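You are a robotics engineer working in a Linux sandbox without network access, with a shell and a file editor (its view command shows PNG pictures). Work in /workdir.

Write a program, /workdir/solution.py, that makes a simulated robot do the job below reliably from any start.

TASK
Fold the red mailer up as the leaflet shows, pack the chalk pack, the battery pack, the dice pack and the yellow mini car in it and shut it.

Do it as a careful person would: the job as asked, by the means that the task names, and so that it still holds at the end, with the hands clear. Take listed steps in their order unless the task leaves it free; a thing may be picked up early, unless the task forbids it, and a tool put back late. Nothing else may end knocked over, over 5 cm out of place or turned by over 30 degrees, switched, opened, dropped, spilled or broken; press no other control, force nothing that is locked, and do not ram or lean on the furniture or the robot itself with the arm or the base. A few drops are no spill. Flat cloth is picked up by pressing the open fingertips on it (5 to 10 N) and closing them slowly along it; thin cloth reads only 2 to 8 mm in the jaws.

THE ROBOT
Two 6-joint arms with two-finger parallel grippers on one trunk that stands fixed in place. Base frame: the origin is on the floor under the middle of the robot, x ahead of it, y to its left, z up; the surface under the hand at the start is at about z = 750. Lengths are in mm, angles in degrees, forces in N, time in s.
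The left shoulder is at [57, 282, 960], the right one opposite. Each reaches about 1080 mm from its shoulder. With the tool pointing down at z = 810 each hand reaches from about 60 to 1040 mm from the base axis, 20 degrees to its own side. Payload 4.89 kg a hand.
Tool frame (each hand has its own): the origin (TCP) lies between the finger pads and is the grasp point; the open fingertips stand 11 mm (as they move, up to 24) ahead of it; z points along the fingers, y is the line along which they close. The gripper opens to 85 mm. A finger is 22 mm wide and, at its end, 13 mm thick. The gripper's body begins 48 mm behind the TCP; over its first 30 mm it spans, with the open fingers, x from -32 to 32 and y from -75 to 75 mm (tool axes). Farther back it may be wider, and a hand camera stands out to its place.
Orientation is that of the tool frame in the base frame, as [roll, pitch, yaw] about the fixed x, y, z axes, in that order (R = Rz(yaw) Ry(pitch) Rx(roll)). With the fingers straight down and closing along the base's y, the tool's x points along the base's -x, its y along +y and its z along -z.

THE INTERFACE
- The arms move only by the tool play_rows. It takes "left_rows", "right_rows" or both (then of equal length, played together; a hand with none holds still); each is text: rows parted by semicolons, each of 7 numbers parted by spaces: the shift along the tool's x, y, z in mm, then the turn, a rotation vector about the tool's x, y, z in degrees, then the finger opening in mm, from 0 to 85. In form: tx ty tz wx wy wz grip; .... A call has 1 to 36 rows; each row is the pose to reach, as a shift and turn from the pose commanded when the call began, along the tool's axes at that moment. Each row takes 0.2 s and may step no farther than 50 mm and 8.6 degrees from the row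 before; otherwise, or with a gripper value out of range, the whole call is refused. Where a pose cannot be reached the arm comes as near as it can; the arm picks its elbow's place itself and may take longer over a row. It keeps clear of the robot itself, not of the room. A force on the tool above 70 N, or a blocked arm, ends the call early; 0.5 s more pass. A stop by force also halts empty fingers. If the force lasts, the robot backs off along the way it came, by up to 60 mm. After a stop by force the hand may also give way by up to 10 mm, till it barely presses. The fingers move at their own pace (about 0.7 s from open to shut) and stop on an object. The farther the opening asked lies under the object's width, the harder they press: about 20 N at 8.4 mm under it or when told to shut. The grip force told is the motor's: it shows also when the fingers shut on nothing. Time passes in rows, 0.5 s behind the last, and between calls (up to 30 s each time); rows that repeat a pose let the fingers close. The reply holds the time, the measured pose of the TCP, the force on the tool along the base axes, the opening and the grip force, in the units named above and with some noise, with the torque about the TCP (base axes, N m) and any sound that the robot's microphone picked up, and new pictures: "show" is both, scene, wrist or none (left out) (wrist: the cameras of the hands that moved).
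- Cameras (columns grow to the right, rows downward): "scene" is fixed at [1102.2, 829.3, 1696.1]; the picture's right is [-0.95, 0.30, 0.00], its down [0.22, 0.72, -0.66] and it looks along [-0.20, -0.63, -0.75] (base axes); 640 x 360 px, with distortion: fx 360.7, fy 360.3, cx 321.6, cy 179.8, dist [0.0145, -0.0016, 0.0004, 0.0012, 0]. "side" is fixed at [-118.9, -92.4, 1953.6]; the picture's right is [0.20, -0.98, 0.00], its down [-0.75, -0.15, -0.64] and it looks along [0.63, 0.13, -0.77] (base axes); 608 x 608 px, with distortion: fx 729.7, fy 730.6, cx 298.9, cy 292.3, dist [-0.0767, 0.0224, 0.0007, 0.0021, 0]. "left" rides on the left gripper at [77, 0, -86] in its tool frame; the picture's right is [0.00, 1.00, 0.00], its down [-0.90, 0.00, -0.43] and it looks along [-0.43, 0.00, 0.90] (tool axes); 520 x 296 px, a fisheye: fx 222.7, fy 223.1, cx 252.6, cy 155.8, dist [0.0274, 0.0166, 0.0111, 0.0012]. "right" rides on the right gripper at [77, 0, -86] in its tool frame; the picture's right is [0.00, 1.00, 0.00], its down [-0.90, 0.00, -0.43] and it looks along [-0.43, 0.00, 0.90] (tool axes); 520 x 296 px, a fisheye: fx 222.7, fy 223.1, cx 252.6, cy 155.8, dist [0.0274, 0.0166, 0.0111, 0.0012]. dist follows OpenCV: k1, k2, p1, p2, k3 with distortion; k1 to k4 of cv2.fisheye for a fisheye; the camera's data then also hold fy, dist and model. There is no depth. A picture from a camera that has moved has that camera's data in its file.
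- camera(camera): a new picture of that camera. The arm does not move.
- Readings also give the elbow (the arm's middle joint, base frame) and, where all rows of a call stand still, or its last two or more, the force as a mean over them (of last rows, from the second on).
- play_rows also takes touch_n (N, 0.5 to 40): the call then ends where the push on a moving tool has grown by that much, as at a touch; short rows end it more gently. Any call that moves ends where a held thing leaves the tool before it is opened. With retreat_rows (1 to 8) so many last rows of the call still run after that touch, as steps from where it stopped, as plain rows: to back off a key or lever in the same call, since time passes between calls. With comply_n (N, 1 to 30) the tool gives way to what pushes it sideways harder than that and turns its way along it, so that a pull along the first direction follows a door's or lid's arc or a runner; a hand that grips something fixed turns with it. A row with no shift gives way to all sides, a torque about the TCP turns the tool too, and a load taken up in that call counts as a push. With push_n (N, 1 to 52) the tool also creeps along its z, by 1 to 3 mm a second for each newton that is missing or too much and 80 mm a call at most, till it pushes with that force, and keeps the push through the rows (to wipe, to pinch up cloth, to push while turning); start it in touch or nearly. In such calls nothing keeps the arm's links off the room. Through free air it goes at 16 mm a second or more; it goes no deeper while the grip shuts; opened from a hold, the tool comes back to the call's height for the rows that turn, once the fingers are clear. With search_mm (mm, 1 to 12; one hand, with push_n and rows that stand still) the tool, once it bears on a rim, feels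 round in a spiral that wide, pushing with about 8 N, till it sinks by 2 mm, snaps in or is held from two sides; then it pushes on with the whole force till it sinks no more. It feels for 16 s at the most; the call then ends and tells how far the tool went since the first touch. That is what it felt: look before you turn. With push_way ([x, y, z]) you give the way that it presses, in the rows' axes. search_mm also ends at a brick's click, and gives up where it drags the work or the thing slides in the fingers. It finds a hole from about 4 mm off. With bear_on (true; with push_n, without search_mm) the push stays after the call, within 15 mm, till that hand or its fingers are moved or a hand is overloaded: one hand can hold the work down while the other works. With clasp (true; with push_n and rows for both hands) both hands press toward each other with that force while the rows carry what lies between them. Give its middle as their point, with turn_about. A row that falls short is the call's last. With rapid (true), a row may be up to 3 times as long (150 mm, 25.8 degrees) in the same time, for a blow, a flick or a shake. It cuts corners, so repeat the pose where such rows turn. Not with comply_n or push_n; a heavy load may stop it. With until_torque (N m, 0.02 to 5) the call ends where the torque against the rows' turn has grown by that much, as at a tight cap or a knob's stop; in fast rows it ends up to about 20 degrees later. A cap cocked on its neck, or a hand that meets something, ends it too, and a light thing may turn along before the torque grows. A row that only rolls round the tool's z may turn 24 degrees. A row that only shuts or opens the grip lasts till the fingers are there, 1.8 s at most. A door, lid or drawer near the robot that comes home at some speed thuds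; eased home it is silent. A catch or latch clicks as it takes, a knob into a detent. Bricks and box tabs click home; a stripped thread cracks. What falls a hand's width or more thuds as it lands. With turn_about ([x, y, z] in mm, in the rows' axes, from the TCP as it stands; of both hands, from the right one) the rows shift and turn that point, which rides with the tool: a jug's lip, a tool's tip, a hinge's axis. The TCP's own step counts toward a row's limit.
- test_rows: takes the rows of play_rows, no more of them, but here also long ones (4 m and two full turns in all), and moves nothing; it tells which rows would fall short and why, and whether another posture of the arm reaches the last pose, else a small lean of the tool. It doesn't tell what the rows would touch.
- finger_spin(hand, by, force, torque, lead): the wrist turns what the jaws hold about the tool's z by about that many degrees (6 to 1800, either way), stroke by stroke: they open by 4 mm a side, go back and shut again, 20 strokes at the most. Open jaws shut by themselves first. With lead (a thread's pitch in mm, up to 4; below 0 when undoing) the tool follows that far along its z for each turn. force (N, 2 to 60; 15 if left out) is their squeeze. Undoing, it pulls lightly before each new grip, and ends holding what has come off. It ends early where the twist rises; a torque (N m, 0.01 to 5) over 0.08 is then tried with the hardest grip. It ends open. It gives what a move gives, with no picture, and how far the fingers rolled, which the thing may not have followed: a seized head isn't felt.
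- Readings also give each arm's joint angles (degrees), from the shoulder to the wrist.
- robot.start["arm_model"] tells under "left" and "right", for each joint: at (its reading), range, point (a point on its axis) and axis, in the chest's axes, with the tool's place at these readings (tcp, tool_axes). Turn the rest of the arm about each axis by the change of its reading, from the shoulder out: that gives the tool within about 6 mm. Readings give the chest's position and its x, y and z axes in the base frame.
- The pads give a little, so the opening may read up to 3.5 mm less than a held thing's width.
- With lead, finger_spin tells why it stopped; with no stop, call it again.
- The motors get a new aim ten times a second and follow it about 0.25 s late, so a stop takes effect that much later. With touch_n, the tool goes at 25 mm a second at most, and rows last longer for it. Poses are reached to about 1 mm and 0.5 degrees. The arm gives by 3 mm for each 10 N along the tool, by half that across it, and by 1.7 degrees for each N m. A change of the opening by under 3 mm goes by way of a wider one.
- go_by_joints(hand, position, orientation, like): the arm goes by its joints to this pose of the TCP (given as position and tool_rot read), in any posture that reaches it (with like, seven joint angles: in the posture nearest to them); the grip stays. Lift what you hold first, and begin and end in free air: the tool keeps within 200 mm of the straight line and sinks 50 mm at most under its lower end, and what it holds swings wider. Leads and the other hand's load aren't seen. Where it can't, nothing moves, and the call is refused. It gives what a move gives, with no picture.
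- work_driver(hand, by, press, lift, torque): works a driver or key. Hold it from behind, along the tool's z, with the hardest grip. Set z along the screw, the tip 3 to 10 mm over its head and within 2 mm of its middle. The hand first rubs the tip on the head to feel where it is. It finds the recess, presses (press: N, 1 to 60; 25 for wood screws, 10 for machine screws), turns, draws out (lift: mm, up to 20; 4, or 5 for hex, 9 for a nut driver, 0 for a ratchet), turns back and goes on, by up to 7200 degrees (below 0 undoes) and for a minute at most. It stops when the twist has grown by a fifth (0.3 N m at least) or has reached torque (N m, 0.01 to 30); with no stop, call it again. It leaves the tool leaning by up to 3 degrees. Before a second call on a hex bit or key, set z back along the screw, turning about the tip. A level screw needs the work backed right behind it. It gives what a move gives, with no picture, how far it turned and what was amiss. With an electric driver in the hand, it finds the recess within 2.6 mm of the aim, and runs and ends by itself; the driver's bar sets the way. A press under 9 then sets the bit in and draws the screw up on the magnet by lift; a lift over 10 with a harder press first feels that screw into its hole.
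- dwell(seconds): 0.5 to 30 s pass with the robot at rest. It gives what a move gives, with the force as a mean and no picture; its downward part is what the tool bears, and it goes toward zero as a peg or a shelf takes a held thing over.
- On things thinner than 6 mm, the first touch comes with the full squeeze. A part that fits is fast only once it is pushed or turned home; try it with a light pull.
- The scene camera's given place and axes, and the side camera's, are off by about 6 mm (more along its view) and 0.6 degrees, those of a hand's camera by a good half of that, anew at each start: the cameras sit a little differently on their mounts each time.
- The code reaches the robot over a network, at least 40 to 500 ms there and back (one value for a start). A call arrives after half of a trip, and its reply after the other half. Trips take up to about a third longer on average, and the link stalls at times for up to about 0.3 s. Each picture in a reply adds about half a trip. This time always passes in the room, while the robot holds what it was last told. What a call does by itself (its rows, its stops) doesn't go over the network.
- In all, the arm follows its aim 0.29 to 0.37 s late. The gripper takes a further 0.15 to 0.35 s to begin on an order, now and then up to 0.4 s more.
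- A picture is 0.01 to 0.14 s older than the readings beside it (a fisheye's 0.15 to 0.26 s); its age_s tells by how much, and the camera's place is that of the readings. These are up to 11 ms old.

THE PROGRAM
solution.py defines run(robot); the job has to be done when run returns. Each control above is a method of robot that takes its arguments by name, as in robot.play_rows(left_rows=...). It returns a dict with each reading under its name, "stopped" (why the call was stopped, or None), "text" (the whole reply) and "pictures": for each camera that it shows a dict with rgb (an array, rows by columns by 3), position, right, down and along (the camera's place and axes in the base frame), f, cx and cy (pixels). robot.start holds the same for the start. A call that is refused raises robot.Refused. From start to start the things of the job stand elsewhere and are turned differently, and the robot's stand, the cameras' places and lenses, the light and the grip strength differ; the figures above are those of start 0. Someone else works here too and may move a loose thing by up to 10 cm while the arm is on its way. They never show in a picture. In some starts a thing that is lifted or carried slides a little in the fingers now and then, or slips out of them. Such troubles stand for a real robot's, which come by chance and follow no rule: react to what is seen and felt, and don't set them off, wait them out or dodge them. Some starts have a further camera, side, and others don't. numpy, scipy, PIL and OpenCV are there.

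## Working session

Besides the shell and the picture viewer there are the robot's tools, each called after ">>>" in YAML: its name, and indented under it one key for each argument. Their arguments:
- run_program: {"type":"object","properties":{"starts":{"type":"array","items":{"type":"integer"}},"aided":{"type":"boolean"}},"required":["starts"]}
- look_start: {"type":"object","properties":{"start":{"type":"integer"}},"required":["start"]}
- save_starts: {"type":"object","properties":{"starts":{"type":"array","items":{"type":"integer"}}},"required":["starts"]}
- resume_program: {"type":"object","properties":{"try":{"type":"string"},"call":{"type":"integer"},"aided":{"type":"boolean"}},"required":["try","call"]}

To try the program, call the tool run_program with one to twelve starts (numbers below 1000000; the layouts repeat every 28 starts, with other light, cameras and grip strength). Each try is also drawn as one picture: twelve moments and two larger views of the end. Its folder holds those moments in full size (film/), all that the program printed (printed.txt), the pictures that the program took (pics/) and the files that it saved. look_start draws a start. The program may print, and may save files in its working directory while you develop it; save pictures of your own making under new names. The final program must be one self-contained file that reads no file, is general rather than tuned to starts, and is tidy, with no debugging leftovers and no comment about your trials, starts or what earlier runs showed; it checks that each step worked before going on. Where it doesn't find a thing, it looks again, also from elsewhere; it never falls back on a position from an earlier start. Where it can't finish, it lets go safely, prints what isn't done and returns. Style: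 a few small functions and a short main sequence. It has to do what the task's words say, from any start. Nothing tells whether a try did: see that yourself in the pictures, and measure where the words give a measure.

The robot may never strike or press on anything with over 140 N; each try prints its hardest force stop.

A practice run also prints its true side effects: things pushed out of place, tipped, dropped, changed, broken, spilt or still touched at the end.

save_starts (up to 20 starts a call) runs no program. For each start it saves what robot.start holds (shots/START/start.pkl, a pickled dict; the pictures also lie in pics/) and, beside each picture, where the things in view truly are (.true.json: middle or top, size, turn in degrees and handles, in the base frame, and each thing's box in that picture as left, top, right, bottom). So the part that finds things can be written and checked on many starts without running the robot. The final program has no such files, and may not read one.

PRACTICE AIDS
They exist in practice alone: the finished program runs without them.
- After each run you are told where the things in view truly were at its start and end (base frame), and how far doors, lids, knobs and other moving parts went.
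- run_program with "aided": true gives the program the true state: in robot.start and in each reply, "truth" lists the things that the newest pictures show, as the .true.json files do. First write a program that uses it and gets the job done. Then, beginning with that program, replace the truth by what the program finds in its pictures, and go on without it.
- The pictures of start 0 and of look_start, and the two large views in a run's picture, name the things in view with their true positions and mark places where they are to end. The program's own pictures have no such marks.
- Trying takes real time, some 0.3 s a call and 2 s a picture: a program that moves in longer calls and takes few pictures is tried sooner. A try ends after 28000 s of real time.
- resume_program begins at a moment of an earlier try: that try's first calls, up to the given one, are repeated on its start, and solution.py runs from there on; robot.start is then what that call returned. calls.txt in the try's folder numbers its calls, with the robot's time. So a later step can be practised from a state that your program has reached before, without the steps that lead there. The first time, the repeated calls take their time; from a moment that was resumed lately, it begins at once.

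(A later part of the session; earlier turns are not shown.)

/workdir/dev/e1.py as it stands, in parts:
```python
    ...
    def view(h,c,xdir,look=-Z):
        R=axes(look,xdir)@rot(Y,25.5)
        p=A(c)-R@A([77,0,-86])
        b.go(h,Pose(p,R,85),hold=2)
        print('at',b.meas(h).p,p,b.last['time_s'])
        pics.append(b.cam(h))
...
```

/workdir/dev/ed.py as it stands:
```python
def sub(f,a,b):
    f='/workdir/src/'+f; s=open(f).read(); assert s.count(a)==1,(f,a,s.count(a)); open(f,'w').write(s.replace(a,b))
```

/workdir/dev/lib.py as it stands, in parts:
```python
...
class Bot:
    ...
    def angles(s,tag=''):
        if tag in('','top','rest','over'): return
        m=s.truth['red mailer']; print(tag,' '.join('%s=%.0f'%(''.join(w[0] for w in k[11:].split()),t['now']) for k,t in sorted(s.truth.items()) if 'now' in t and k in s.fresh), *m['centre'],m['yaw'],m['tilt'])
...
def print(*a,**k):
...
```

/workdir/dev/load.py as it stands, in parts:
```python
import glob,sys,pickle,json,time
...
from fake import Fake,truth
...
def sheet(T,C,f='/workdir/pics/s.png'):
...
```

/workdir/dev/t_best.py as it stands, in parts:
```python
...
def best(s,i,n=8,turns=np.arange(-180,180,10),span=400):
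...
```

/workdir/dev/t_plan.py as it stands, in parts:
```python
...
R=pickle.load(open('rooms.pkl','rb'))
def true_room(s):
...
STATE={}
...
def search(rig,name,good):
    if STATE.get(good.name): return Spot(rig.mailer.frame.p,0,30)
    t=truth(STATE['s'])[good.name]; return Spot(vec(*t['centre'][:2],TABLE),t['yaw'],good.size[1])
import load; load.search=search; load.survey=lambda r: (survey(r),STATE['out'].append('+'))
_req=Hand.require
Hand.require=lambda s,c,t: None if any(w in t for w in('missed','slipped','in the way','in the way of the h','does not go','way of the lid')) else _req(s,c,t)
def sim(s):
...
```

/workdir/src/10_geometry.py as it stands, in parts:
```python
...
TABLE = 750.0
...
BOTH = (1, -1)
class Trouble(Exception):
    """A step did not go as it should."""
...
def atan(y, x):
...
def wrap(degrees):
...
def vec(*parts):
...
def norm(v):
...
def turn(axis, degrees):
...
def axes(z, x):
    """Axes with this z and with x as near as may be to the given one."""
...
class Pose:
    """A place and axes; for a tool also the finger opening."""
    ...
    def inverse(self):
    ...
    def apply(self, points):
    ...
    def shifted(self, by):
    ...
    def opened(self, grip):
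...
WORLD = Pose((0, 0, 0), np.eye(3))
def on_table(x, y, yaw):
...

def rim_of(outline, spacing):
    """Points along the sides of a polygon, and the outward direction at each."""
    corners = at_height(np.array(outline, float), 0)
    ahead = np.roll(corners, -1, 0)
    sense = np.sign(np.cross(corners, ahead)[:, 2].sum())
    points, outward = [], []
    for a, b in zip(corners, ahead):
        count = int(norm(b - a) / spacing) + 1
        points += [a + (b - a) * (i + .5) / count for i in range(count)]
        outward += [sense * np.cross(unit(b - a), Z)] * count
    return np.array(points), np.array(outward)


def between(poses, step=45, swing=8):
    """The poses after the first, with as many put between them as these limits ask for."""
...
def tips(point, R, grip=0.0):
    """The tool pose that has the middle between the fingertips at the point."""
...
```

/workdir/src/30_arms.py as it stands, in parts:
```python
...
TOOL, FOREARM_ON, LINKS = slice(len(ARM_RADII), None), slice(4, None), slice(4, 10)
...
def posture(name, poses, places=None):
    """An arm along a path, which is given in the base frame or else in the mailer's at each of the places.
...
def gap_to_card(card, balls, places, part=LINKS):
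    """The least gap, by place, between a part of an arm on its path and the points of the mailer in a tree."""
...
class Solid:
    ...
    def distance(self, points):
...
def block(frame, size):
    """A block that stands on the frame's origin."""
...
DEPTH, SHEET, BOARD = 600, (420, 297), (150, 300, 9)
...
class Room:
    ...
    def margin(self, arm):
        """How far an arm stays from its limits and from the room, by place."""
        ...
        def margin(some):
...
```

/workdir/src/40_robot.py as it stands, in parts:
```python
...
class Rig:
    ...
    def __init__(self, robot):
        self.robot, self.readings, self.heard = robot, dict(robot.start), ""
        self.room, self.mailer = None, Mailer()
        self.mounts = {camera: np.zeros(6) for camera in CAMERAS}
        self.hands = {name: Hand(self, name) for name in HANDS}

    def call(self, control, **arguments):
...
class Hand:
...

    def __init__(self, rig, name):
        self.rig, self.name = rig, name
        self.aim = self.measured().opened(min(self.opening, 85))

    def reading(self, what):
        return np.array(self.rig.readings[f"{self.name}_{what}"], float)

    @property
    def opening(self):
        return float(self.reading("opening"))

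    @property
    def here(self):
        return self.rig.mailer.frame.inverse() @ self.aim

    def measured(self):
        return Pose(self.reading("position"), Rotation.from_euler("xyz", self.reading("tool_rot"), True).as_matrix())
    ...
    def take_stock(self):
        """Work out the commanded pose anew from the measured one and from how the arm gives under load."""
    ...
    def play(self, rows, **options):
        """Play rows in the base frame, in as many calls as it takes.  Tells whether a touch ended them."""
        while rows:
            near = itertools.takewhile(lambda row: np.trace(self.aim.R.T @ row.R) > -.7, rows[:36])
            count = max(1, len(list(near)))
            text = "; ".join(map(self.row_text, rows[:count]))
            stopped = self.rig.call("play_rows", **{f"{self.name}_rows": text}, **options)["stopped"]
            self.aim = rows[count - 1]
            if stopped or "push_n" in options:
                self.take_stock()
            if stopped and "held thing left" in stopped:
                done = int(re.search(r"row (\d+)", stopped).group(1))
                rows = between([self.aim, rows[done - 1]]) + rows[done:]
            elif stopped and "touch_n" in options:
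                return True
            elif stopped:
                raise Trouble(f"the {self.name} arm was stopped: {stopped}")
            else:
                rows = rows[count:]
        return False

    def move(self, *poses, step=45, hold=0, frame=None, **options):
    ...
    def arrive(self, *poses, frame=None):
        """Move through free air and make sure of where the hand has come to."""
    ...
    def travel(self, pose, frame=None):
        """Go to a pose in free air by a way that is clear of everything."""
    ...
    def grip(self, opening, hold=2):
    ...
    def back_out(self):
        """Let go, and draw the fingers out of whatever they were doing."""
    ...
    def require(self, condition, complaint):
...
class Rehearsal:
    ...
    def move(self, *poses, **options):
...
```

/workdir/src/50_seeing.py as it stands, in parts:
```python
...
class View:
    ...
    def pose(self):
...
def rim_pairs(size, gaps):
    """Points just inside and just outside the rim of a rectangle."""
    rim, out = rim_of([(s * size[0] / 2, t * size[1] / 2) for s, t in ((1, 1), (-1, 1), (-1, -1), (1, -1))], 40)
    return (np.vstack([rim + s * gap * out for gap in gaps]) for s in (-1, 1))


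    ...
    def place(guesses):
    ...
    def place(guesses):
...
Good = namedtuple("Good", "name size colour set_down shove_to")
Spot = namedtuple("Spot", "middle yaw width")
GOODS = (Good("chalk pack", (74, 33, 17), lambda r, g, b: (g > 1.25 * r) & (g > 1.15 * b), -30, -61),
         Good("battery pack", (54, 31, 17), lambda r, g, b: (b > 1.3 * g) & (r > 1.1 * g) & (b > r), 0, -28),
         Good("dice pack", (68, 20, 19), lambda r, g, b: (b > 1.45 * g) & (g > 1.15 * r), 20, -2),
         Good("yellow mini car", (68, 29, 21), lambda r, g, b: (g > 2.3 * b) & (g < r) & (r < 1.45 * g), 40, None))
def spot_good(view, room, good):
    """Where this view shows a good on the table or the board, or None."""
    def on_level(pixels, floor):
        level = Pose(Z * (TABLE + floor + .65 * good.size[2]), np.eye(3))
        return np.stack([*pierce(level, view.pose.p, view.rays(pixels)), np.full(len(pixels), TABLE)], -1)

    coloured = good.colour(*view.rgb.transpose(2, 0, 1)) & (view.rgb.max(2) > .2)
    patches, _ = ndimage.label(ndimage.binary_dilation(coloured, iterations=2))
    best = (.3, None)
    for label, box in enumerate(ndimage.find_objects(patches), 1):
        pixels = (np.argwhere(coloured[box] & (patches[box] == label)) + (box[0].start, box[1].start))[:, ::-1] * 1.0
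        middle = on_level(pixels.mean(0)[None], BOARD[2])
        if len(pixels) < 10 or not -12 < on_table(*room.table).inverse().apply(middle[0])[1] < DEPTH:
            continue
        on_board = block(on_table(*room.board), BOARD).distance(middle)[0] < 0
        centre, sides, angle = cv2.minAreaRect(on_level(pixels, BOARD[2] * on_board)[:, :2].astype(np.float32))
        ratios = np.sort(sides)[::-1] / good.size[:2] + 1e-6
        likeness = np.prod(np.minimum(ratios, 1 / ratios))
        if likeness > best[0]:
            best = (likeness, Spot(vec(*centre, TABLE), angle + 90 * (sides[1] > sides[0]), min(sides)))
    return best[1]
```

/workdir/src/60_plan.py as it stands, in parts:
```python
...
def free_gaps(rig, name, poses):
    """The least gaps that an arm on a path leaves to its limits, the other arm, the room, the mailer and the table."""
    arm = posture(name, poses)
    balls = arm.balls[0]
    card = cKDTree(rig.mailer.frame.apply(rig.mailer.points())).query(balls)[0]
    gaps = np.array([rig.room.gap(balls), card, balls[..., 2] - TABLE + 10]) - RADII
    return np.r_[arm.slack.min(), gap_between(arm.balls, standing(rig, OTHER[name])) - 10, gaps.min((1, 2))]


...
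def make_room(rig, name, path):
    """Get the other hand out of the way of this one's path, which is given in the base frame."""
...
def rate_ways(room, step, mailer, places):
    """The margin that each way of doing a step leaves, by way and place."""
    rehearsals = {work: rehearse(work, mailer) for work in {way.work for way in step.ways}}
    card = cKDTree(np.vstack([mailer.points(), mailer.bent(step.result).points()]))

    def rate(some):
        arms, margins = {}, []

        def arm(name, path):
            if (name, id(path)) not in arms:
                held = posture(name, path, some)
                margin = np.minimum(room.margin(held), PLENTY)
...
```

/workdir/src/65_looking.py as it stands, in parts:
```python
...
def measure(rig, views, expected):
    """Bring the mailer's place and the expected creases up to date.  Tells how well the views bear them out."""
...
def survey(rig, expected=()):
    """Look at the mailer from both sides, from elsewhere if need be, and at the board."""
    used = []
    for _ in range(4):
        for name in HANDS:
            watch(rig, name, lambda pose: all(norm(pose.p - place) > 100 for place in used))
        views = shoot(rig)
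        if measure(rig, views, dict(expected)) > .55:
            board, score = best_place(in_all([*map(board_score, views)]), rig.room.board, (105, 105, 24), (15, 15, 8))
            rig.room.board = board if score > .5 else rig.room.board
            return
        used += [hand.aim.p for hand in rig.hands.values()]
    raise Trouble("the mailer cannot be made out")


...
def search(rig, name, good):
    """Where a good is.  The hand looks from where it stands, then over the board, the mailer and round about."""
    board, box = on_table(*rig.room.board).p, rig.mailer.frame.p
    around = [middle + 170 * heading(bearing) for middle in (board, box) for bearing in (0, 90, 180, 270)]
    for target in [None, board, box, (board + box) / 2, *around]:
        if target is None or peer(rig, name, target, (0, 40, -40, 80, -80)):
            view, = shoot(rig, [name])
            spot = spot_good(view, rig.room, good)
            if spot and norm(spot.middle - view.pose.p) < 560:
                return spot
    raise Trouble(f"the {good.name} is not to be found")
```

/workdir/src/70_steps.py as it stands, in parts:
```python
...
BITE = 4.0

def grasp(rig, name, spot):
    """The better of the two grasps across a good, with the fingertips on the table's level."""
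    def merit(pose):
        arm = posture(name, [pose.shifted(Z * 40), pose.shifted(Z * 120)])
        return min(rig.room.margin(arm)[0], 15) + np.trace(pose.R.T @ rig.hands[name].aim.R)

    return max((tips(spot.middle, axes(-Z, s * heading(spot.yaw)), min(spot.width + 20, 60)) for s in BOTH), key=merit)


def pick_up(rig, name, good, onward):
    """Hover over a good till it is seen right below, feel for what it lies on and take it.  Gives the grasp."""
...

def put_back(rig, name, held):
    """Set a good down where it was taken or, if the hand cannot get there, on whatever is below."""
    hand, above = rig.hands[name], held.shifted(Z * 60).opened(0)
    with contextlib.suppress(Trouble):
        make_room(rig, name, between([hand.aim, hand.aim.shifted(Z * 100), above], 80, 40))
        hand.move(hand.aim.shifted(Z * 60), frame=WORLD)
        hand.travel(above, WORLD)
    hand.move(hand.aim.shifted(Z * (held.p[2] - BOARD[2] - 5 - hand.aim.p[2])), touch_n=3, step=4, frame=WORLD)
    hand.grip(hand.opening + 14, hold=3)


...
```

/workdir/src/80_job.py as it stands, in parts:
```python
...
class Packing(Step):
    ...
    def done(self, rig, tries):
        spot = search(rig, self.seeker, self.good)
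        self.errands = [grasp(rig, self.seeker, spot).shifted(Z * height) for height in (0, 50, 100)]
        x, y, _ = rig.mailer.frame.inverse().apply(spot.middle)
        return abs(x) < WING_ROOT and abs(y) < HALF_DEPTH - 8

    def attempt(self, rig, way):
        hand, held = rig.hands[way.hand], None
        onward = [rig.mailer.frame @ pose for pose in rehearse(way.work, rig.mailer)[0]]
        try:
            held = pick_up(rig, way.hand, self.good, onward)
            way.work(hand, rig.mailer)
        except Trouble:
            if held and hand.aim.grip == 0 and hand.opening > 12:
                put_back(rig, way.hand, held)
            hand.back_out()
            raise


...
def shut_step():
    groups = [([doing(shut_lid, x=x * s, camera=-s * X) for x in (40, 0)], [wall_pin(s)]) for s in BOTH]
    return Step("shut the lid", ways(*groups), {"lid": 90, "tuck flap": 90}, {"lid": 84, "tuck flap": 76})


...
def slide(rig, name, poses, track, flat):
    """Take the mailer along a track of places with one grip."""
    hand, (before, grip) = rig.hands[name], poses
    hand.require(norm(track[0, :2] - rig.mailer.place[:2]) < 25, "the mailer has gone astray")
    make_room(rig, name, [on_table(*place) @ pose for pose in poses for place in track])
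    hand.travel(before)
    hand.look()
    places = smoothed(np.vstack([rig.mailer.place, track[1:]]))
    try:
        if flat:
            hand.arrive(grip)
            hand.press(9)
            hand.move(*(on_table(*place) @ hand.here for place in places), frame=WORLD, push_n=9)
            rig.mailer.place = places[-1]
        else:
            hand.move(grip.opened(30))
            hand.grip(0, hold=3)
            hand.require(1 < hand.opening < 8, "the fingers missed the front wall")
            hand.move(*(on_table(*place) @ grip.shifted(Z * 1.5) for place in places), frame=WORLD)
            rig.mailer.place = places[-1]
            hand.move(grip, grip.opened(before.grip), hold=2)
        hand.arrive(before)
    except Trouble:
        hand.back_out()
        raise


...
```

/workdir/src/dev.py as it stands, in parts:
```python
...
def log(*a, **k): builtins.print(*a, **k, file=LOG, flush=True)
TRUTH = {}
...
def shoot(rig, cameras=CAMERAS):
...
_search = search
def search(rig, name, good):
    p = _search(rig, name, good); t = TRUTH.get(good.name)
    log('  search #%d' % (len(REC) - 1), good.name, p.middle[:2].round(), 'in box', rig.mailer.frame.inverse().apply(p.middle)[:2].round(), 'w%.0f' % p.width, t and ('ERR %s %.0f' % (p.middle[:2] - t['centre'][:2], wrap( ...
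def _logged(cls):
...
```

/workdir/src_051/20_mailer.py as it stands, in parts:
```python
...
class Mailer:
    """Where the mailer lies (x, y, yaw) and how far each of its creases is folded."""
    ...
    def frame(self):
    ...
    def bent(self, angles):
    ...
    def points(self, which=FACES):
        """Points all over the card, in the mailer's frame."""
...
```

```bash
cd /workdir; ls runs/052_start32 | head -20; grep -il hardest runs/05[12]*/*.txt | head; grep -h -i hardest runs/05[012]*/printed.txt | head -20; grep -h "bear_down:507\|nip:1314\|fold_front:1377\|fold_front:1378\|fold_ears:1397\|fold_ears:1398" runs/052_start59/trace.txt | cut -c1-150 | head -20
```

```text
calls.txt
film
film.png
log.txt
looks.pkl
pics
printed.txt
solution.py
trace.txt
35 89 bear_down:507 *L [-41.2 9.3 7.8] F[-7.5 -5. 40.3] g0.0 R [ -34.9 -153.6 327.1] F[0.2 0.3 0.5] g85.0 
46 110 nip:1314 L [-40.8 11.8 7.7] F[-4.6 0.7 39.4] g0.0 *R [ 40.3 -54.7 35.6] F[-0.4 0.4 -0.6] g85.3 
58 128 nip:1314 L [-40.7 11.9 7.8] F[-4.6 2. 39.1] g0.0 *R [ 40.8 -56.2 34.5] F[ 2.9 -7.2 -0.7] g85.5 
117 247 bear_down:507 L [-170.4 77.2 325.1] F[-0.2 -0.2 -0.8] g84.9 *R [ 20.2 -31.8 9.7] F[-3.1 -3.7 39.7] g0.0 
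129 268 nip:1314 *L [-118. 148.6 61.2] F[-3.1 10.6 4.5] g85.5 R [ 21.1 -33.4 9.7] F[-1.2 -5.2 38.7] g0.0 
165 362 bear_down:507 *L [-50.6 19.5 3.4] F[-9.5 0.2 41.2] g0.0 R [ -83.4 -124.9 326.6] F[-0.9 0.2 -0.6] g85.3 
172 376 fold_front:1377 L [-49.4 20.6 3.5] F[-3.9 0.7 38.4] g0.0 *R [ 46.6 -27.1 23.7] F[ -1.4 -12.7 16.5] g0.0 
173 397 fold_front:1378 L [-49.5 20.7 3.4] F[-4.4 1.8 38.9] g0.0 R [ 46.4 -23.9 18.8] F[ 2.7 -3.1 7.8] g0.0 
212 495 bear_down:507 *L [-55.9 -10.6 3.9] F[ 3.9 -6.2 39.8] g0.1 R [163.1 -41. 324.2] F[-0.6 -0.1 0.5] g84.6 
219 508 fold_ears:1397 L [-56.5 -10.2 3.9] F[ 3.1 -4.8 38.6] g0.1 *R [ 79.5 -27.1 18. ] F[1.2 1. 0.1] g0.0 
220 514 fold_ears:1398 L [-56.6 -9.8 4. ] F[ 1.6 -5. 38.3] g0.1 R [ 79.4 -27. 17.9] F[-0. 1.1 0.2] g0.0 
228 528 fold_ears:1397 L [-56.9 -10.1 3.8] F[ 2.4 -3.2 41.2] g0.1 *R [75.4 28.9 15.5] F[ 0.1 -0.3 0.2] g0.0 
229 533 fold_ears:1398 L [-57. -9.9 3.8] F[ 2.5 -3.4 40.3] g0.1 R [74.9 29.1 15.4] F[ 0.3 -0.2 0.5] g0.0 
247 572 bear_down:507 L [ -25.7 -146.6 329. ] F[-0.5 0.1 -0.4] g85.1 *R [ 56.7 -11.3 3.9] F[ 3.9 -3.6 39.3] g0.0 
254 585 fold_ears:1397 *L [-78. -27.5 16.5] F[-1.3 0.7 1. ] g0.3 R [ 56.8 -10.9 3.9] F[ 4. -3.2 38.3] g0.0 
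255 591 fold_ears:1398 L [-78.2 -27.8 16.3] F[-0.7 1.3 0.4] g0.3 R [ 56.8 -10.8 3.9] F[ 3. -2.4 39.8] g0.0 
263 604 fold_ears:1397 *L [-79. 29.3 16.1] F[-1. -0.6 0.1] g0.3 R [ 56.3 -11.3 3.9] F[ 3.2 -1.2 39.4] g0.0 
264 610 fold_ears:1398 L [-79.1 29.3 16. ] F[-0.8 0.5 0.3] g0.3 R [ 56.3 -11.3 3.9] F[ 2.7 -2.8 39.5] g0.0 
283 648 bear_down:507 L [ -27.8 -146.1 326.3] F[ 0.1 -0.4 -1.4] g85.1 *R [ 54. -11.1 4.1] F[ 2.9 -5.5 40. ] g0.1 
294 668 nip:1314 *L [-170.1 1.2 37.5] F[-8.9 -1.5 4.5] g85.4 R [ 54.7 -10.1 4.1] F[ 3.5 -4.2 38.9] g0.1 
```

```bash
cd /workdir/dev; python3 - <<'E'
from ed import sub
# A: the shape that the mailer may have taken counts as an obstacle too
sub('40_robot.py','''        self.room, self.mailer = None, Mailer()
''','''        self.room, self.mailer, self.expected = None, Mailer(), {}
''')
sub('60_plan.py','''    card = cKDTree(rig.mailer.frame.apply(rig.mailer.points())).query(balls)[0]
''','''    card = rig.mailer.tree(rig.expected).query(rig.mailer.frame.inverse().apply(balls))[0]
''')
sub('20_mailer.py','''    @property
    def lid_lean(self):''','''    def tree(self, angles=()):
        """A search tree of points all over the card, as it is and as it would be with these angles."""
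        return cKDTree(np.vstack([self.points(), self.bent(dict(angles)).points()]))

    @property
    def lid_lean(self):''')
sub('60_plan.py','card = cKDTree(np.vstack([mailer.points(), mailer.bent(step.result).points()]))','card = mailer.tree(step.result)')
sub('65_looking.py','''    used = []
    for _ in range(4):''','''    used, rig.expected = [], dict(expected)
    for _ in range(4):''')
sub('65_looking.py','''        if measure(rig, views, dict(expected)) > .55:
''','''        if measure(rig, views, rig.expected) > .55:
            rig.expected = {}
''')
# E: falling short
sub('40_robot.py','''            stopped = self.rig.call("play_rows", **{f"{self.name}_rows": text}, **options)["stopped"]
            self.aim = rows[count - 1]
            if stopped or "push_n" in options:
                self.take_stock()
''','''            reply = self.rig.call("play_rows", **{f"{self.name}_rows": text}, **options)
            self.aim, stopped, short = rows[count - 1], reply["stopped"], "out of reach" in reply["text"]
            if stopped or short or "push_n" in options:
                self.take_stock()
''')
sub('40_robot.py','''            else:
                rows = rows[count:]''','''            else:
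                self.require(not short or norm(self.aim.p - rows[count - 1].p) < 6, f"the {self.name} hand fell short")
                rows = rows[count:]''')
# F
sub('80_job.py','''            hand.move(grip.opened(30))
''','''            hand.require(not hand.move(grip.opened(30), touch_n=10), "the fingers do not get round the front wall")
''')
# D
sub('80_job.py','''{"lid": 90, "tuck flap": 90}, {"lid": 84, "tuck flap": 76})''','''{"back wall": 91, "lid": 91, "tuck flap": 88}, {"lid": 79, "tuck flap": 74})''')
E
grep -n "shut_lid:15[6-9][0-9]" ../runs/052_start53/trace.txt | sed -n 1,14p | cut -c1-140; cat t_top.py t_best.py
```

```text
503:740 1513 shut_lid:1583 *L [ 39.7 74.2 214.4] F[-0. -0.1 0.8] g84.9 R [111.6 -6.2 43.8] F[-1.2 -0.3 38.9] g41.2 
505:745 1520 shut_lid:1586 *L [ 40.2 71.9 146.9] F[-0.2 0.2 0. ] g84.9 R [111.6 -4.9 43.8] F[-0.5 0.7 39.3] g41.2 
506:746 1527 shut_lid:1588 *L [ 39.6 -64.4 115.5] F[ 0. -0.4 3.1] g85.5 R [111.6 -4.9 43.7] F[-1. 1.6 39.6] g41.2 
507:747 1530 shut_lid:1589 *L [ 38.9 -44.7 114.9] F[ 0.6 -0. 2.3] g46.7 R [111.7 -5. 43.7] F[-0.2 1. 39.7] g41.2 
508:752 1536 shut_lid:1595 *L [ 39.5 -20.6 93.8] F[ 0.2 -3.8 5. ] g47.5 R [111.7 -5. 43.8] F[-0.5 0.9 40.1] g41.2 
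509:757 1539 shut_lid:1597 *L [ 39.6 -29.5 76.3] F[ 1.3 -1.8 1.5] g46.7 R [111.7 -5. 43.7] F[-0.3 1. 39.3] g41.2 
527:793 1602 shut_lid:1591 *L [ -0. -43. 186.3] F[-0.1 0.2 -0.6] g45.7 R [112.2 -4.4 43.7] F[-1.2 1.1 39.3] g41.7 
529:798 1608 shut_lid:1593 *L [ 0.5 -44.7 114.4] F[ 0.1 -0.3 -0.3] g45.7 R [112.4 -3.6 43.7] F[-1.1 0.2 40.2] g41.7 
530:803 1613 shut_lid:1595 *L [ 0. -18.9 92.1] F[ 0.1 -0.2 -0.1] g45.7 R [112.4 -3.7 43.7] F[-0.3 1.2 39.4] g41.7 
531:808 1617 shut_lid:1597 *L [ 0.3 -29. 75.9] F[0.8 0.3 0.7] g45.7 R [112.4 -3.6 43.7] F[-1. 0.5 38.7] g41.7 
549:844 1679 shut_lid:1591 L [-115.6 -3.5 44.1] F[ 1.1 -4.4 41.8] g41.5 *R [-40.1 -42.4 186. ] F[-0.5 -0.6 0.1] g46.8 
551:849 1685 shut_lid:1593 L [-117. -3.6 44.1] F[ 1.4 -3.4 41.3] g41.1 *R [-41.8 -45. 114.2] F[ 0.8 -0.1 0.7] g46.8 
552:854 1691 shut_lid:1595 L [-117.3 -3.5 44.1] F[ 1.6 -2.5 41.7] g41.1 *R [-41.8 -19.1 91.3] F[ 0.3 -0.2 0.7] g46.8 
553:859 1694 shut_lid:1597 L [-117.4 -3.4 44.2] F[ 0.2 -1.6 40.9] g41.1 *R [-41.2 -28.8 75.8] F[0.4 0.2 0.5] g46.8 
from t_plan import *
def top(room,ms,k=.3,label='',pts=None):
    im=np.full((int(1900*k),int(1700*k),3),255,np.uint8)
    f=lambda p:np.stack([(1150-p[...,1])*k,(1500-p[...,0])*k],-1).astype(np.int32)
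    def poly(F,P,c,t=1): cv2.polylines(im,[f(F.apply(at_height(np.array(P,float),0)))],True,c,t)
    poly(on_table(*room.table),[(-900,0),(900,0),(900,600),(-900,600)],(0,0,0))
    poly(on_table(*room.leaflet),[(-210,0),(210,0),(210,260),(-210,260)],(0,150,0))
    poly(on_table(*room.board),[(-75,-150),(75,-150),(75,150),(-75,150)],(150,100,0),2)
    poly(on_table(0,0,0),[(-190,-580),(190,-580),(190,580),(-190,580)],(120,120,120))
    for n in HANDS: cv2.circle(im,tuple(int(v) for v in f(SHOULDER[n])),int(70*k),(0,0,255),1)
    for m,c in zip(ms,((255,0,0),(255,0,255),(255,150,0))):
        for n,P in folded(m.angles).items(): poly(m.frame@P,PANELS[n].outline,c)
    if pts is not None:
        for p in pts: q=f(p); cv2.line(im,tuple(int(v) for v in q),tuple(int(v) for v in f(p[:2]+25*heading(p[2]+90)[:2])),(0,160,200),1); im[q[1],q[0]]=0
    cv2.putText(im,label,(5,20),0,.6,(0,0,0),2); return im[:int(1600*k)]
if __name__=='__main__':
    T=[]
    for s in map(int,sys.argv[1:]): r,m=true_room(s); T.append(top(r,[m],label=str(s)))
    sheet(T,4)
from t_plan import *
def terms(room,step,m,way,pl):
    pl=pl[None]; path,foot=rehearse(way.work,m); card=cKDTree(np.vstack([m.points(),m.bent(step.result).points()]))
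    w=posture(way.hand,path,pl); s='W slack %.0f room %.0f card %.0f foot %.0f'%(w.slack.min(),room.gap(w.balls,RADII).min(),gap_to_card(card,w.balls,pl)[0],room.support(placed(foot,pl)).min())
    if way.pin:
        h=posture(OTHER[way.hand],way.pin,pl); s+=' | H slack %.0f room %.0f card %.0f | gap %.0f'%(h.slack.min(),room.gap(h.balls,RADII).min(),gap_to_card(card,h.balls,pl)[0],gap_between(w.balls,h.balls[:,-1:])[0]+10)
    return s+' | clear %.0f'%lies_clear(room,step,m,pl)[0]
def best(s,i,n=8,turns=np.arange(-180,180,10),span=400):
    room,m=true_room(s); steps=[*wall_steps(),*side_steps(),tuck_step(),*packing_steps(room),shut_step()]
    for st in steps[:i]: m=m.bent(st.result)
    st=steps[i]; o=np.arange(-span,span+1,20); P=np.stack(np.meshgrid(o,o,turns,indexing='ij'),-1).reshape(-1,3)+m.place
    P=P[room.support(at_height(P[:,:2],TABLE))>40]; c=lies_clear(room,st,m,P); P=P[c>-5]; c=c[c>-5]
    R=rate_ways(room,st,m,P); g=np.minimum(R.max(0),c); seen=[]
    print('start',s,st.title,len(P),'places; >12:',(g>12).sum())
    for k in np.argsort(-g):
        if all(apart(P[k],q)>70 for q in seen):
            seen.append(P[k]); w=R[:,k].argmax(); print(' ',np.r_[P[k][:2],wrap(P[k][2])].round(),'%.0f'%g[k],'way',w,st.ways[w].hand,terms(room,st,m,st.ways[w],P[k]))
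            if len(seen)>=n: break
if __name__=='__main__':
    for a in sys.argv[1:]: best(*map(int,a.split(':')))
```

```bash
cd /workdir/dev; python3 - <<'E'
from ed import sub
s=open('/workdir/src/70_steps.py').read()
a=s.index('def grasp(rig'); b=s.index('def put_back')
s=s[:a]+'''def grasp(rig, name, spot, span):
    """The better of the two grasps across a spot, with the fingertips on the table's level."""
    def merit(pose):
        arm = posture(name, [pose.shifted(Z * 40), pose.shifted(Z * 120)])
        card = gap_to_card(rig.mailer.tree(), arm.balls, rig.mailer.place[None], TOOL)
        return min(rig.room.margin(arm)[0], card[0], 15) + np.trace(pose.R.T @ rig.hands[name].aim.R)

    return max((tips(spot.p, axes(-Z, s * spot.R[:, 0]), min(span + 20, 85)) for s in BOTH), key=merit)


def hover(rig, name, good, onward):
    """Come down over a good till it is seen to lie right below.  Gives where it and the others lie."""
    hand, spots = rig.hands[name], search(rig, name, good)
    for _ in range(5):
        above = grasp(rig, name, spots[good], good.size[1]).shifted(Z * 100)
        make_room(rig, name, [above.shifted(-Z * 100), *between([above, *onward], 80, 40)])
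        hand.travel(above, WORLD)
        aimed, spots = spots[good], search(rig, name, good)
        if norm(spots[good].p - aimed.p) < 12 and norm(hand.aim.p - above.p) < 8:
            hand.arrive(grasp(rig, name, spots[good], good.size[1]).shifted(Z * 45), frame=WORLD)
            close_up = spot_good(*shoot(rig, [name]), rig.room, good)
            if close_up and norm(close_up.p - spots[good].p) < 9:
                return spots
            hand.arrive(above, frame=WORLD)
            spots = search(rig, name, good)
    raise Trouble(f"the {good.name} does not stay put")


def shift_for_room(room, spots, good):
    """By how much a good has to be moved on the board for the fingers to fit in between it and the others."""
    shifts = np.array([(x, y, 0) for x in range(-60, 61, 10) for y in range(-60, 61, 10)], float)
    body, fingers = (spots[good].apply(rim_of(rectangle(size), 8)[0]) + shifts[:, None]
                     for size in (good.size, (24, good.size[1] + 46)))
    gaps = np.min([np.full(len(shifts), 8.0)] + [block(spot, other.size).distance(np.hstack([body, fingers]) + Z).min(-1)
                                                 for other, spot in spots.items() if other != good], 0)
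    if gaps[norm(shifts).argmin()] > 0:
        return None
    overhang = block(on_table(*room.board), BOARD).distance(body).max(-1).clip(min=0)
    return shifts[np.argmax(gaps - overhang - norm(shifts) / 15)]


def take(rig, name, spot, span):
    """Feel for what a good lies on, take it across this span and lift it.  Gives the grasp."""
    hand, low = rig.hands[name], grasp(rig, name, spot, span)
    hand.arrive(low.shifted(Z * 45), frame=WORLD)
    hand.move(low.shifted(-Z * 3), touch_n=3, step=4, frame=WORLD)
    floor = hand.measured().p[2] - low.p[2]
    hand.require(floor < BOARD[2] + 5, "something is in the way of the fingers")
    held = tips(spot.p + Z * (floor + BITE), low.R, span)
    hand.move(held.opened(low.grip), held.opened(0), hold=5, frame=WORLD)
    hand.require(hand.opening > 12, "the fingers have missed")
    return held.opened(0)


'''+s[b:]
open('/workdir/src/70_steps.py','w').write(s)
sub('70_steps.py','take it across this span and lift it.  Gives','and take it across this span.  Gives')
sub('70_steps.py','Feel for what a good lies on, and','Feel for what a good lies on and')
sub('70_steps.py','held.shifted(Z * 60).opened(0)','held.shifted(Z * 60)')
sub('80_job.py','''        spot = search(rig, self.seeker, self.good)
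        self.errands = [grasp(rig, self.seeker, spot).shifted(Z * height) for height in (0, 50, 100)]
        x, y, _ = rig.mailer.frame.inverse().apply(spot.middle)
''','''        spot = search(rig, self.seeker, self.good)[self.good]
        self.errands = [grasp(rig, self.seeker, spot, self.good.size[1]).shifted(Z * height) for height in (0, 50, 100)]
        x, y, _ = rig.mailer.frame.inverse().apply(spot.p)
''')
sub('80_job.py','''        hand, held = rig.hands[way.hand], None
''','''        """Take the good to the mailer or, if it lies too close to another, take it by its ends and move it aside."""
        hand, good, held = rig.hands[way.hand], self.good, None
''')
sub('80_job.py','''            held = pick_up(rig, way.hand, self.good, onward)
            way.work(hand, rig.mailer)
''','''            spots = hover(rig, way.hand, good, onward)
            shift = shift_for_room(rig.room, spots, good)
            if shift is None:
                held = take(rig, way.hand, spots[good], good.size[1])
                hand.arrive(held.shifted(Z * 95), frame=WORLD)
                way.work(hand, rig.mailer)
            else:
                held = take(rig, way.hand, spots[good] @ Pose(0 * Z, turn(Z, 90)), good.size[0])
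                put_back(rig, way.hand, held.shifted(shift))
                hand.back_out()
''')
sub('65_looking.py','''    """Where a good is.  The hand''','''    """Where a good lies, and any others in view.  The hand''')
sub('65_looking.py','looks from where it stands, then over the board, the mailer and round about.','looks from where it stands, then all round board and mailer.')
sub('65_looking.py','''            spot = spot_good(view, rig.room, good)
            if spot and norm(spot.middle - view.pose.p) < 560:
                return spot
''','''            spots = {other: spot for other in GOODS if (spot := spot_good(view, rig.room, other))}
            if good in spots and norm(spots[good].p - view.pose.p) < 560:
                return spots
''')
sub('50_seeing.py','''Spot = namedtuple("Spot", "middle yaw width")
''','')
sub('50_seeing.py','Spot(vec(*centre, TABLE), angle + 90 * (sides[1] > sides[0]), min(sides))','on_table(*centre, angle + 90 * (sides[1] > sides[0]))')
sub('50_seeing.py','''"""Where this view shows a good on the table or the board, or None."""''','''"""Where this view shows a good on the table or the board, with x along it, or None."""''')
sub('50_seeing.py','rim_of([(s * size[0] / 2, t * size[1] / 2) for s, t in ((1, 1), (-1, 1), (-1, -1), (1, -1))], 40)','rim_of(rectangle(size), 40)')
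sub('10_geometry.py','''def rim_of(''','''def rectangle(size):
    return [(s * size[0] / 2, t * size[1] / 2) for s, t in ((1, 1), (-1, 1), (-1, -1), (1, -1))]


def rim_of(''')
sub('dev.py','''    p = _search(rig, name, good); t = TRUTH.get(good.name)
''','''    spots = _search(rig, name, good); p = spots[good]; t = TRUTH.get(good.name)
''')
sub('dev.py','''p.middle[:2].round(), 'in box', rig.mailer.frame.inverse().apply(p.middle)[:2].round(), 'w%.0f' % p.width, t and ('ERR %s %.0f' % (p.middle[:2] - t['centre'][:2], wrap(2 * (p.yaw - t['yaw'])) / 2))); return p''','''p.p[:2].round(), 'in box', rig.mailer.frame.inverse().apply(p.p)[:2].round(), t and ('ERR %s %.0f' % (p.p[:2] - t['centre'][:2], wrap(2 * (atan(p.R[1, 0], p.R[0, 0]) - t['yaw'])) / 2))); return spots
_shift = shift_for_room
def shift_for_room(*a):
    s = _shift(*a)
    if s is not None: log('  SHIFT', s)
    return s''')
s=open('t_plan.py').read()
s=s.replace("return Spot(rig.mailer.frame.p,0,30)","return {good:rig.mailer.frame}").replace("return Spot(vec(*t['centre'][:2],TABLE),t['yaw'],good.size[1])","STATE['spot']=on_table(*t['centre'][:2],t['yaw']); return {good:STATE['spot']}")
s=s.replace("import load; load.search=search;","import load; load.search=search; load.shoot=lambda r,c:[0]; load.spot_good=lambda *a:STATE['spot'];")
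s=s.replace("('missed',","('missed','get round',")
open('t_plan.py','w').write(s)
s=open('t_best.py').read(); s=s.replace('[0]+10)','[0])'); open('t_best.py','w').write(s)
E
OMP_NUM_THREADS=1 python3 t_top.py 2 11 12 14 0 13 23 3
```

```text
(no output)
```

View /workdir/pics/s.png

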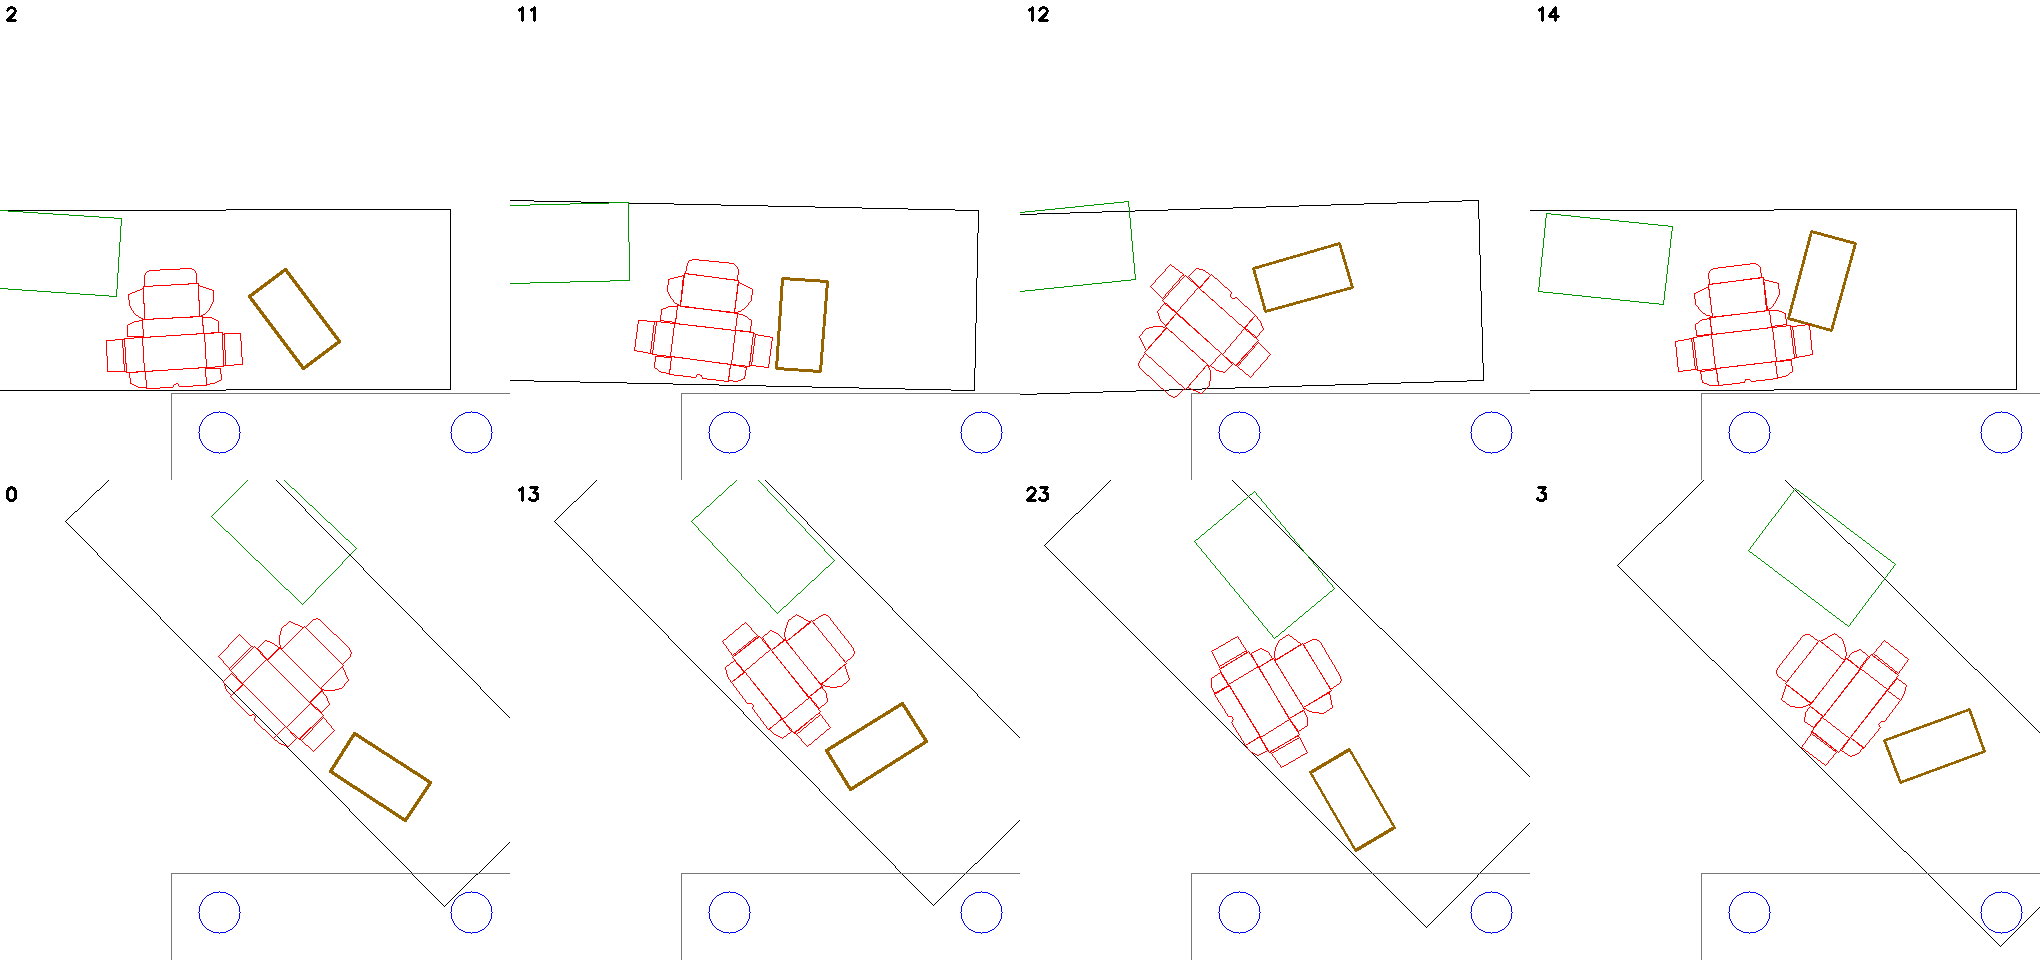

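```bash
cd /workdir/dev; cat > /tmp/t.py <<'E'
import sys; sys.path.insert(0,'/workdir/dev')
from t_best import *
for s in (2,14,11):
    print('--',s,true_room(s)[1].place)
    best(s,0,4,np.array([0]),200)
    best(s,0,5,np.arange(-180,180,15),200)
E
OMP_NUM_THREADS=1 python3 /tmp/t.py
```

```text
-- 2 [325. 569. -87.]
start 2 raise the front wall 58 places; >12: 0
  [445. 549. -87.] 9 way 60 left W slack 20 room 59 card inf foot 211 | H slack 24 room 88 card inf | gap 9 | clear 10
  [365. 489. -87.] -2 way 71 right W slack 5 room 1 card inf foot 134 | H slack 104 room -2 card inf | gap -89 | clear 10
  [325. 609. -87.] -2 way 52 left W slack -2 room 29 card inf foot 91 | H slack 2 room 49 card inf | gap -88 | clear 0
  [305. 529. -87.] -30 way 17 right W slack -3 room -30 card inf foot 75 | H slack 10 room 88 card inf | gap -91 | clear -1
start 2 raise the front wall 741 places; >12: 52
  [485. 509.  48.] 27 way 66 left W slack 81 room 53 card inf foot 285 | H slack 71 room 29 card inf | gap 27 | clear 35
  [525. 549. 123.] 25 way 64 left W slack 166 room 29 card inf foot 325 | H slack 25 room 35 card inf | gap 50 | clear 31
  [445. 469.  18.] 21 way 49 right W slack 22 room 21 card inf foot 217 | H slack 83 room 88 card inf | gap 35 | clear 25
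  [465. 529. 138.] 20 way 64 left W slack 124 room 28 card inf foot 265 | H slack 29 room 29 card inf | gap 50 | clear 20
  [ 385.  549. -117.] 19 way 48 left W slack 30 room 64 card inf foot 175 | H slack 25 room 88 card inf | gap 50 | clear 19
-- 14 [340. 437. -83.]
start 14 raise the front wall 23 places; >12: 0
  [460. 517. -83.] -1 way 50 left W slack -1 room 68 card inf foot 223 | H slack 14 room 60 card inf | gap 2 | clear 1
  [360. 497. -83.] -1 way 71 right W slack 1 room -1 card inf foot 130 | H slack 108 room 6 card inf | gap -81 | clear -1
  [320. 417. -83.] -26 way 17 right W slack 106 room -26 card inf foot 92 | H slack -5 room 88 card inf | gap -73 | clear 0
start 14 raise the front wall 270 places; >12: 3
  [440. 457.  37.] 14 way 41 right W slack 29 room 22 card inf foot 228 | H slack 115 room 66 card inf | gap 55 | clear 14
  [440. 417.  -8.] 12 way 33 right W slack 68 room 23 card inf foot 196 | H slack 37 room 88 card inf | gap 23 | clear 12
  [500. 497. 112.] 8 way 66 left W slack 141 room 24 card inf foot 300 | H slack 58 room 20 card inf | gap 51 | clear 8
  [ 420.  477. -113.] 7 way 48 left W slack 21 room 78 card inf foot 206 | H slack 66 room 21 card inf | gap 50 | clear 7
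  [500. 477.  52.] 6 way 64 left W slack 115 room 81 card inf foot 300 | H slack 82 room 27 card inf | gap 25 | clear 6
-- 11 [354. 506. -97.]
start 11 raise the front wall 86 places; >12: 4
  [494. 506. -97.] 25 way 58 left W slack 40 room 88 card inf foot 249 | H slack 26 room 75 card inf | gap 55 | clear 25
  [414. 506. -97.] 5 way 48 left W slack 9 room 42 card inf foot 169 | H slack 5 room 88 card inf | gap 50 | clear 25
  [374. 566. -97.] 2 way 50 left W slack 10 room 29 card inf foot 127 | H slack 20 room 88 card inf | gap 2 | clear 58
  [314. 606. -97.] -2 way 52 left W slack 3 room 24 card inf foot 67 | H slack -1 room 15 card inf | gap -115 | clear -2
start 11 raise the front wall 1381 places; >12: 237
  [514. 526. 113.] 40 way 64 left W slack 154 room 45 card inf foot 297 | H slack 75 room 48 card inf | gap 50 | clear 43
  [ 414.  526. -127.] 40 way 48 left W slack 47 room 88 card inf foot 194 | H slack 50 room 88 card inf | gap 50 | clear 43
  [554. 506.  53.] 36 way 64 left W slack 114 room 50 card inf foot 337 | H slack 61 room 54 card inf | gap 41 | clear 36
  [ 534.  566. -157.] 34 way 70 left W slack 44 room 58 card inf foot 282 | H slack 40 room 52 card inf | gap 35 | clear 34
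  [ 494.  506. -127.] 30 way 32 left W slack 61 room 88 card inf foot 274 | H slack 30 room 76 card inf | gap 50 | clear 31
```

```bash
cd /workdir/dev; python3 - <<'E'
from load import *
T=[]
for s in (2,14,11,12):
    im=cv2.imread(f'/workdir/shots/{s}/pics/000_scene.png')[...,::-1]; T.append(cv2.resize(im,None,fx=1.25,fy=1.25,interpolation=cv2.INTER_CUBIC))
sheet(T,2)
E
```

```text
(no output)
```

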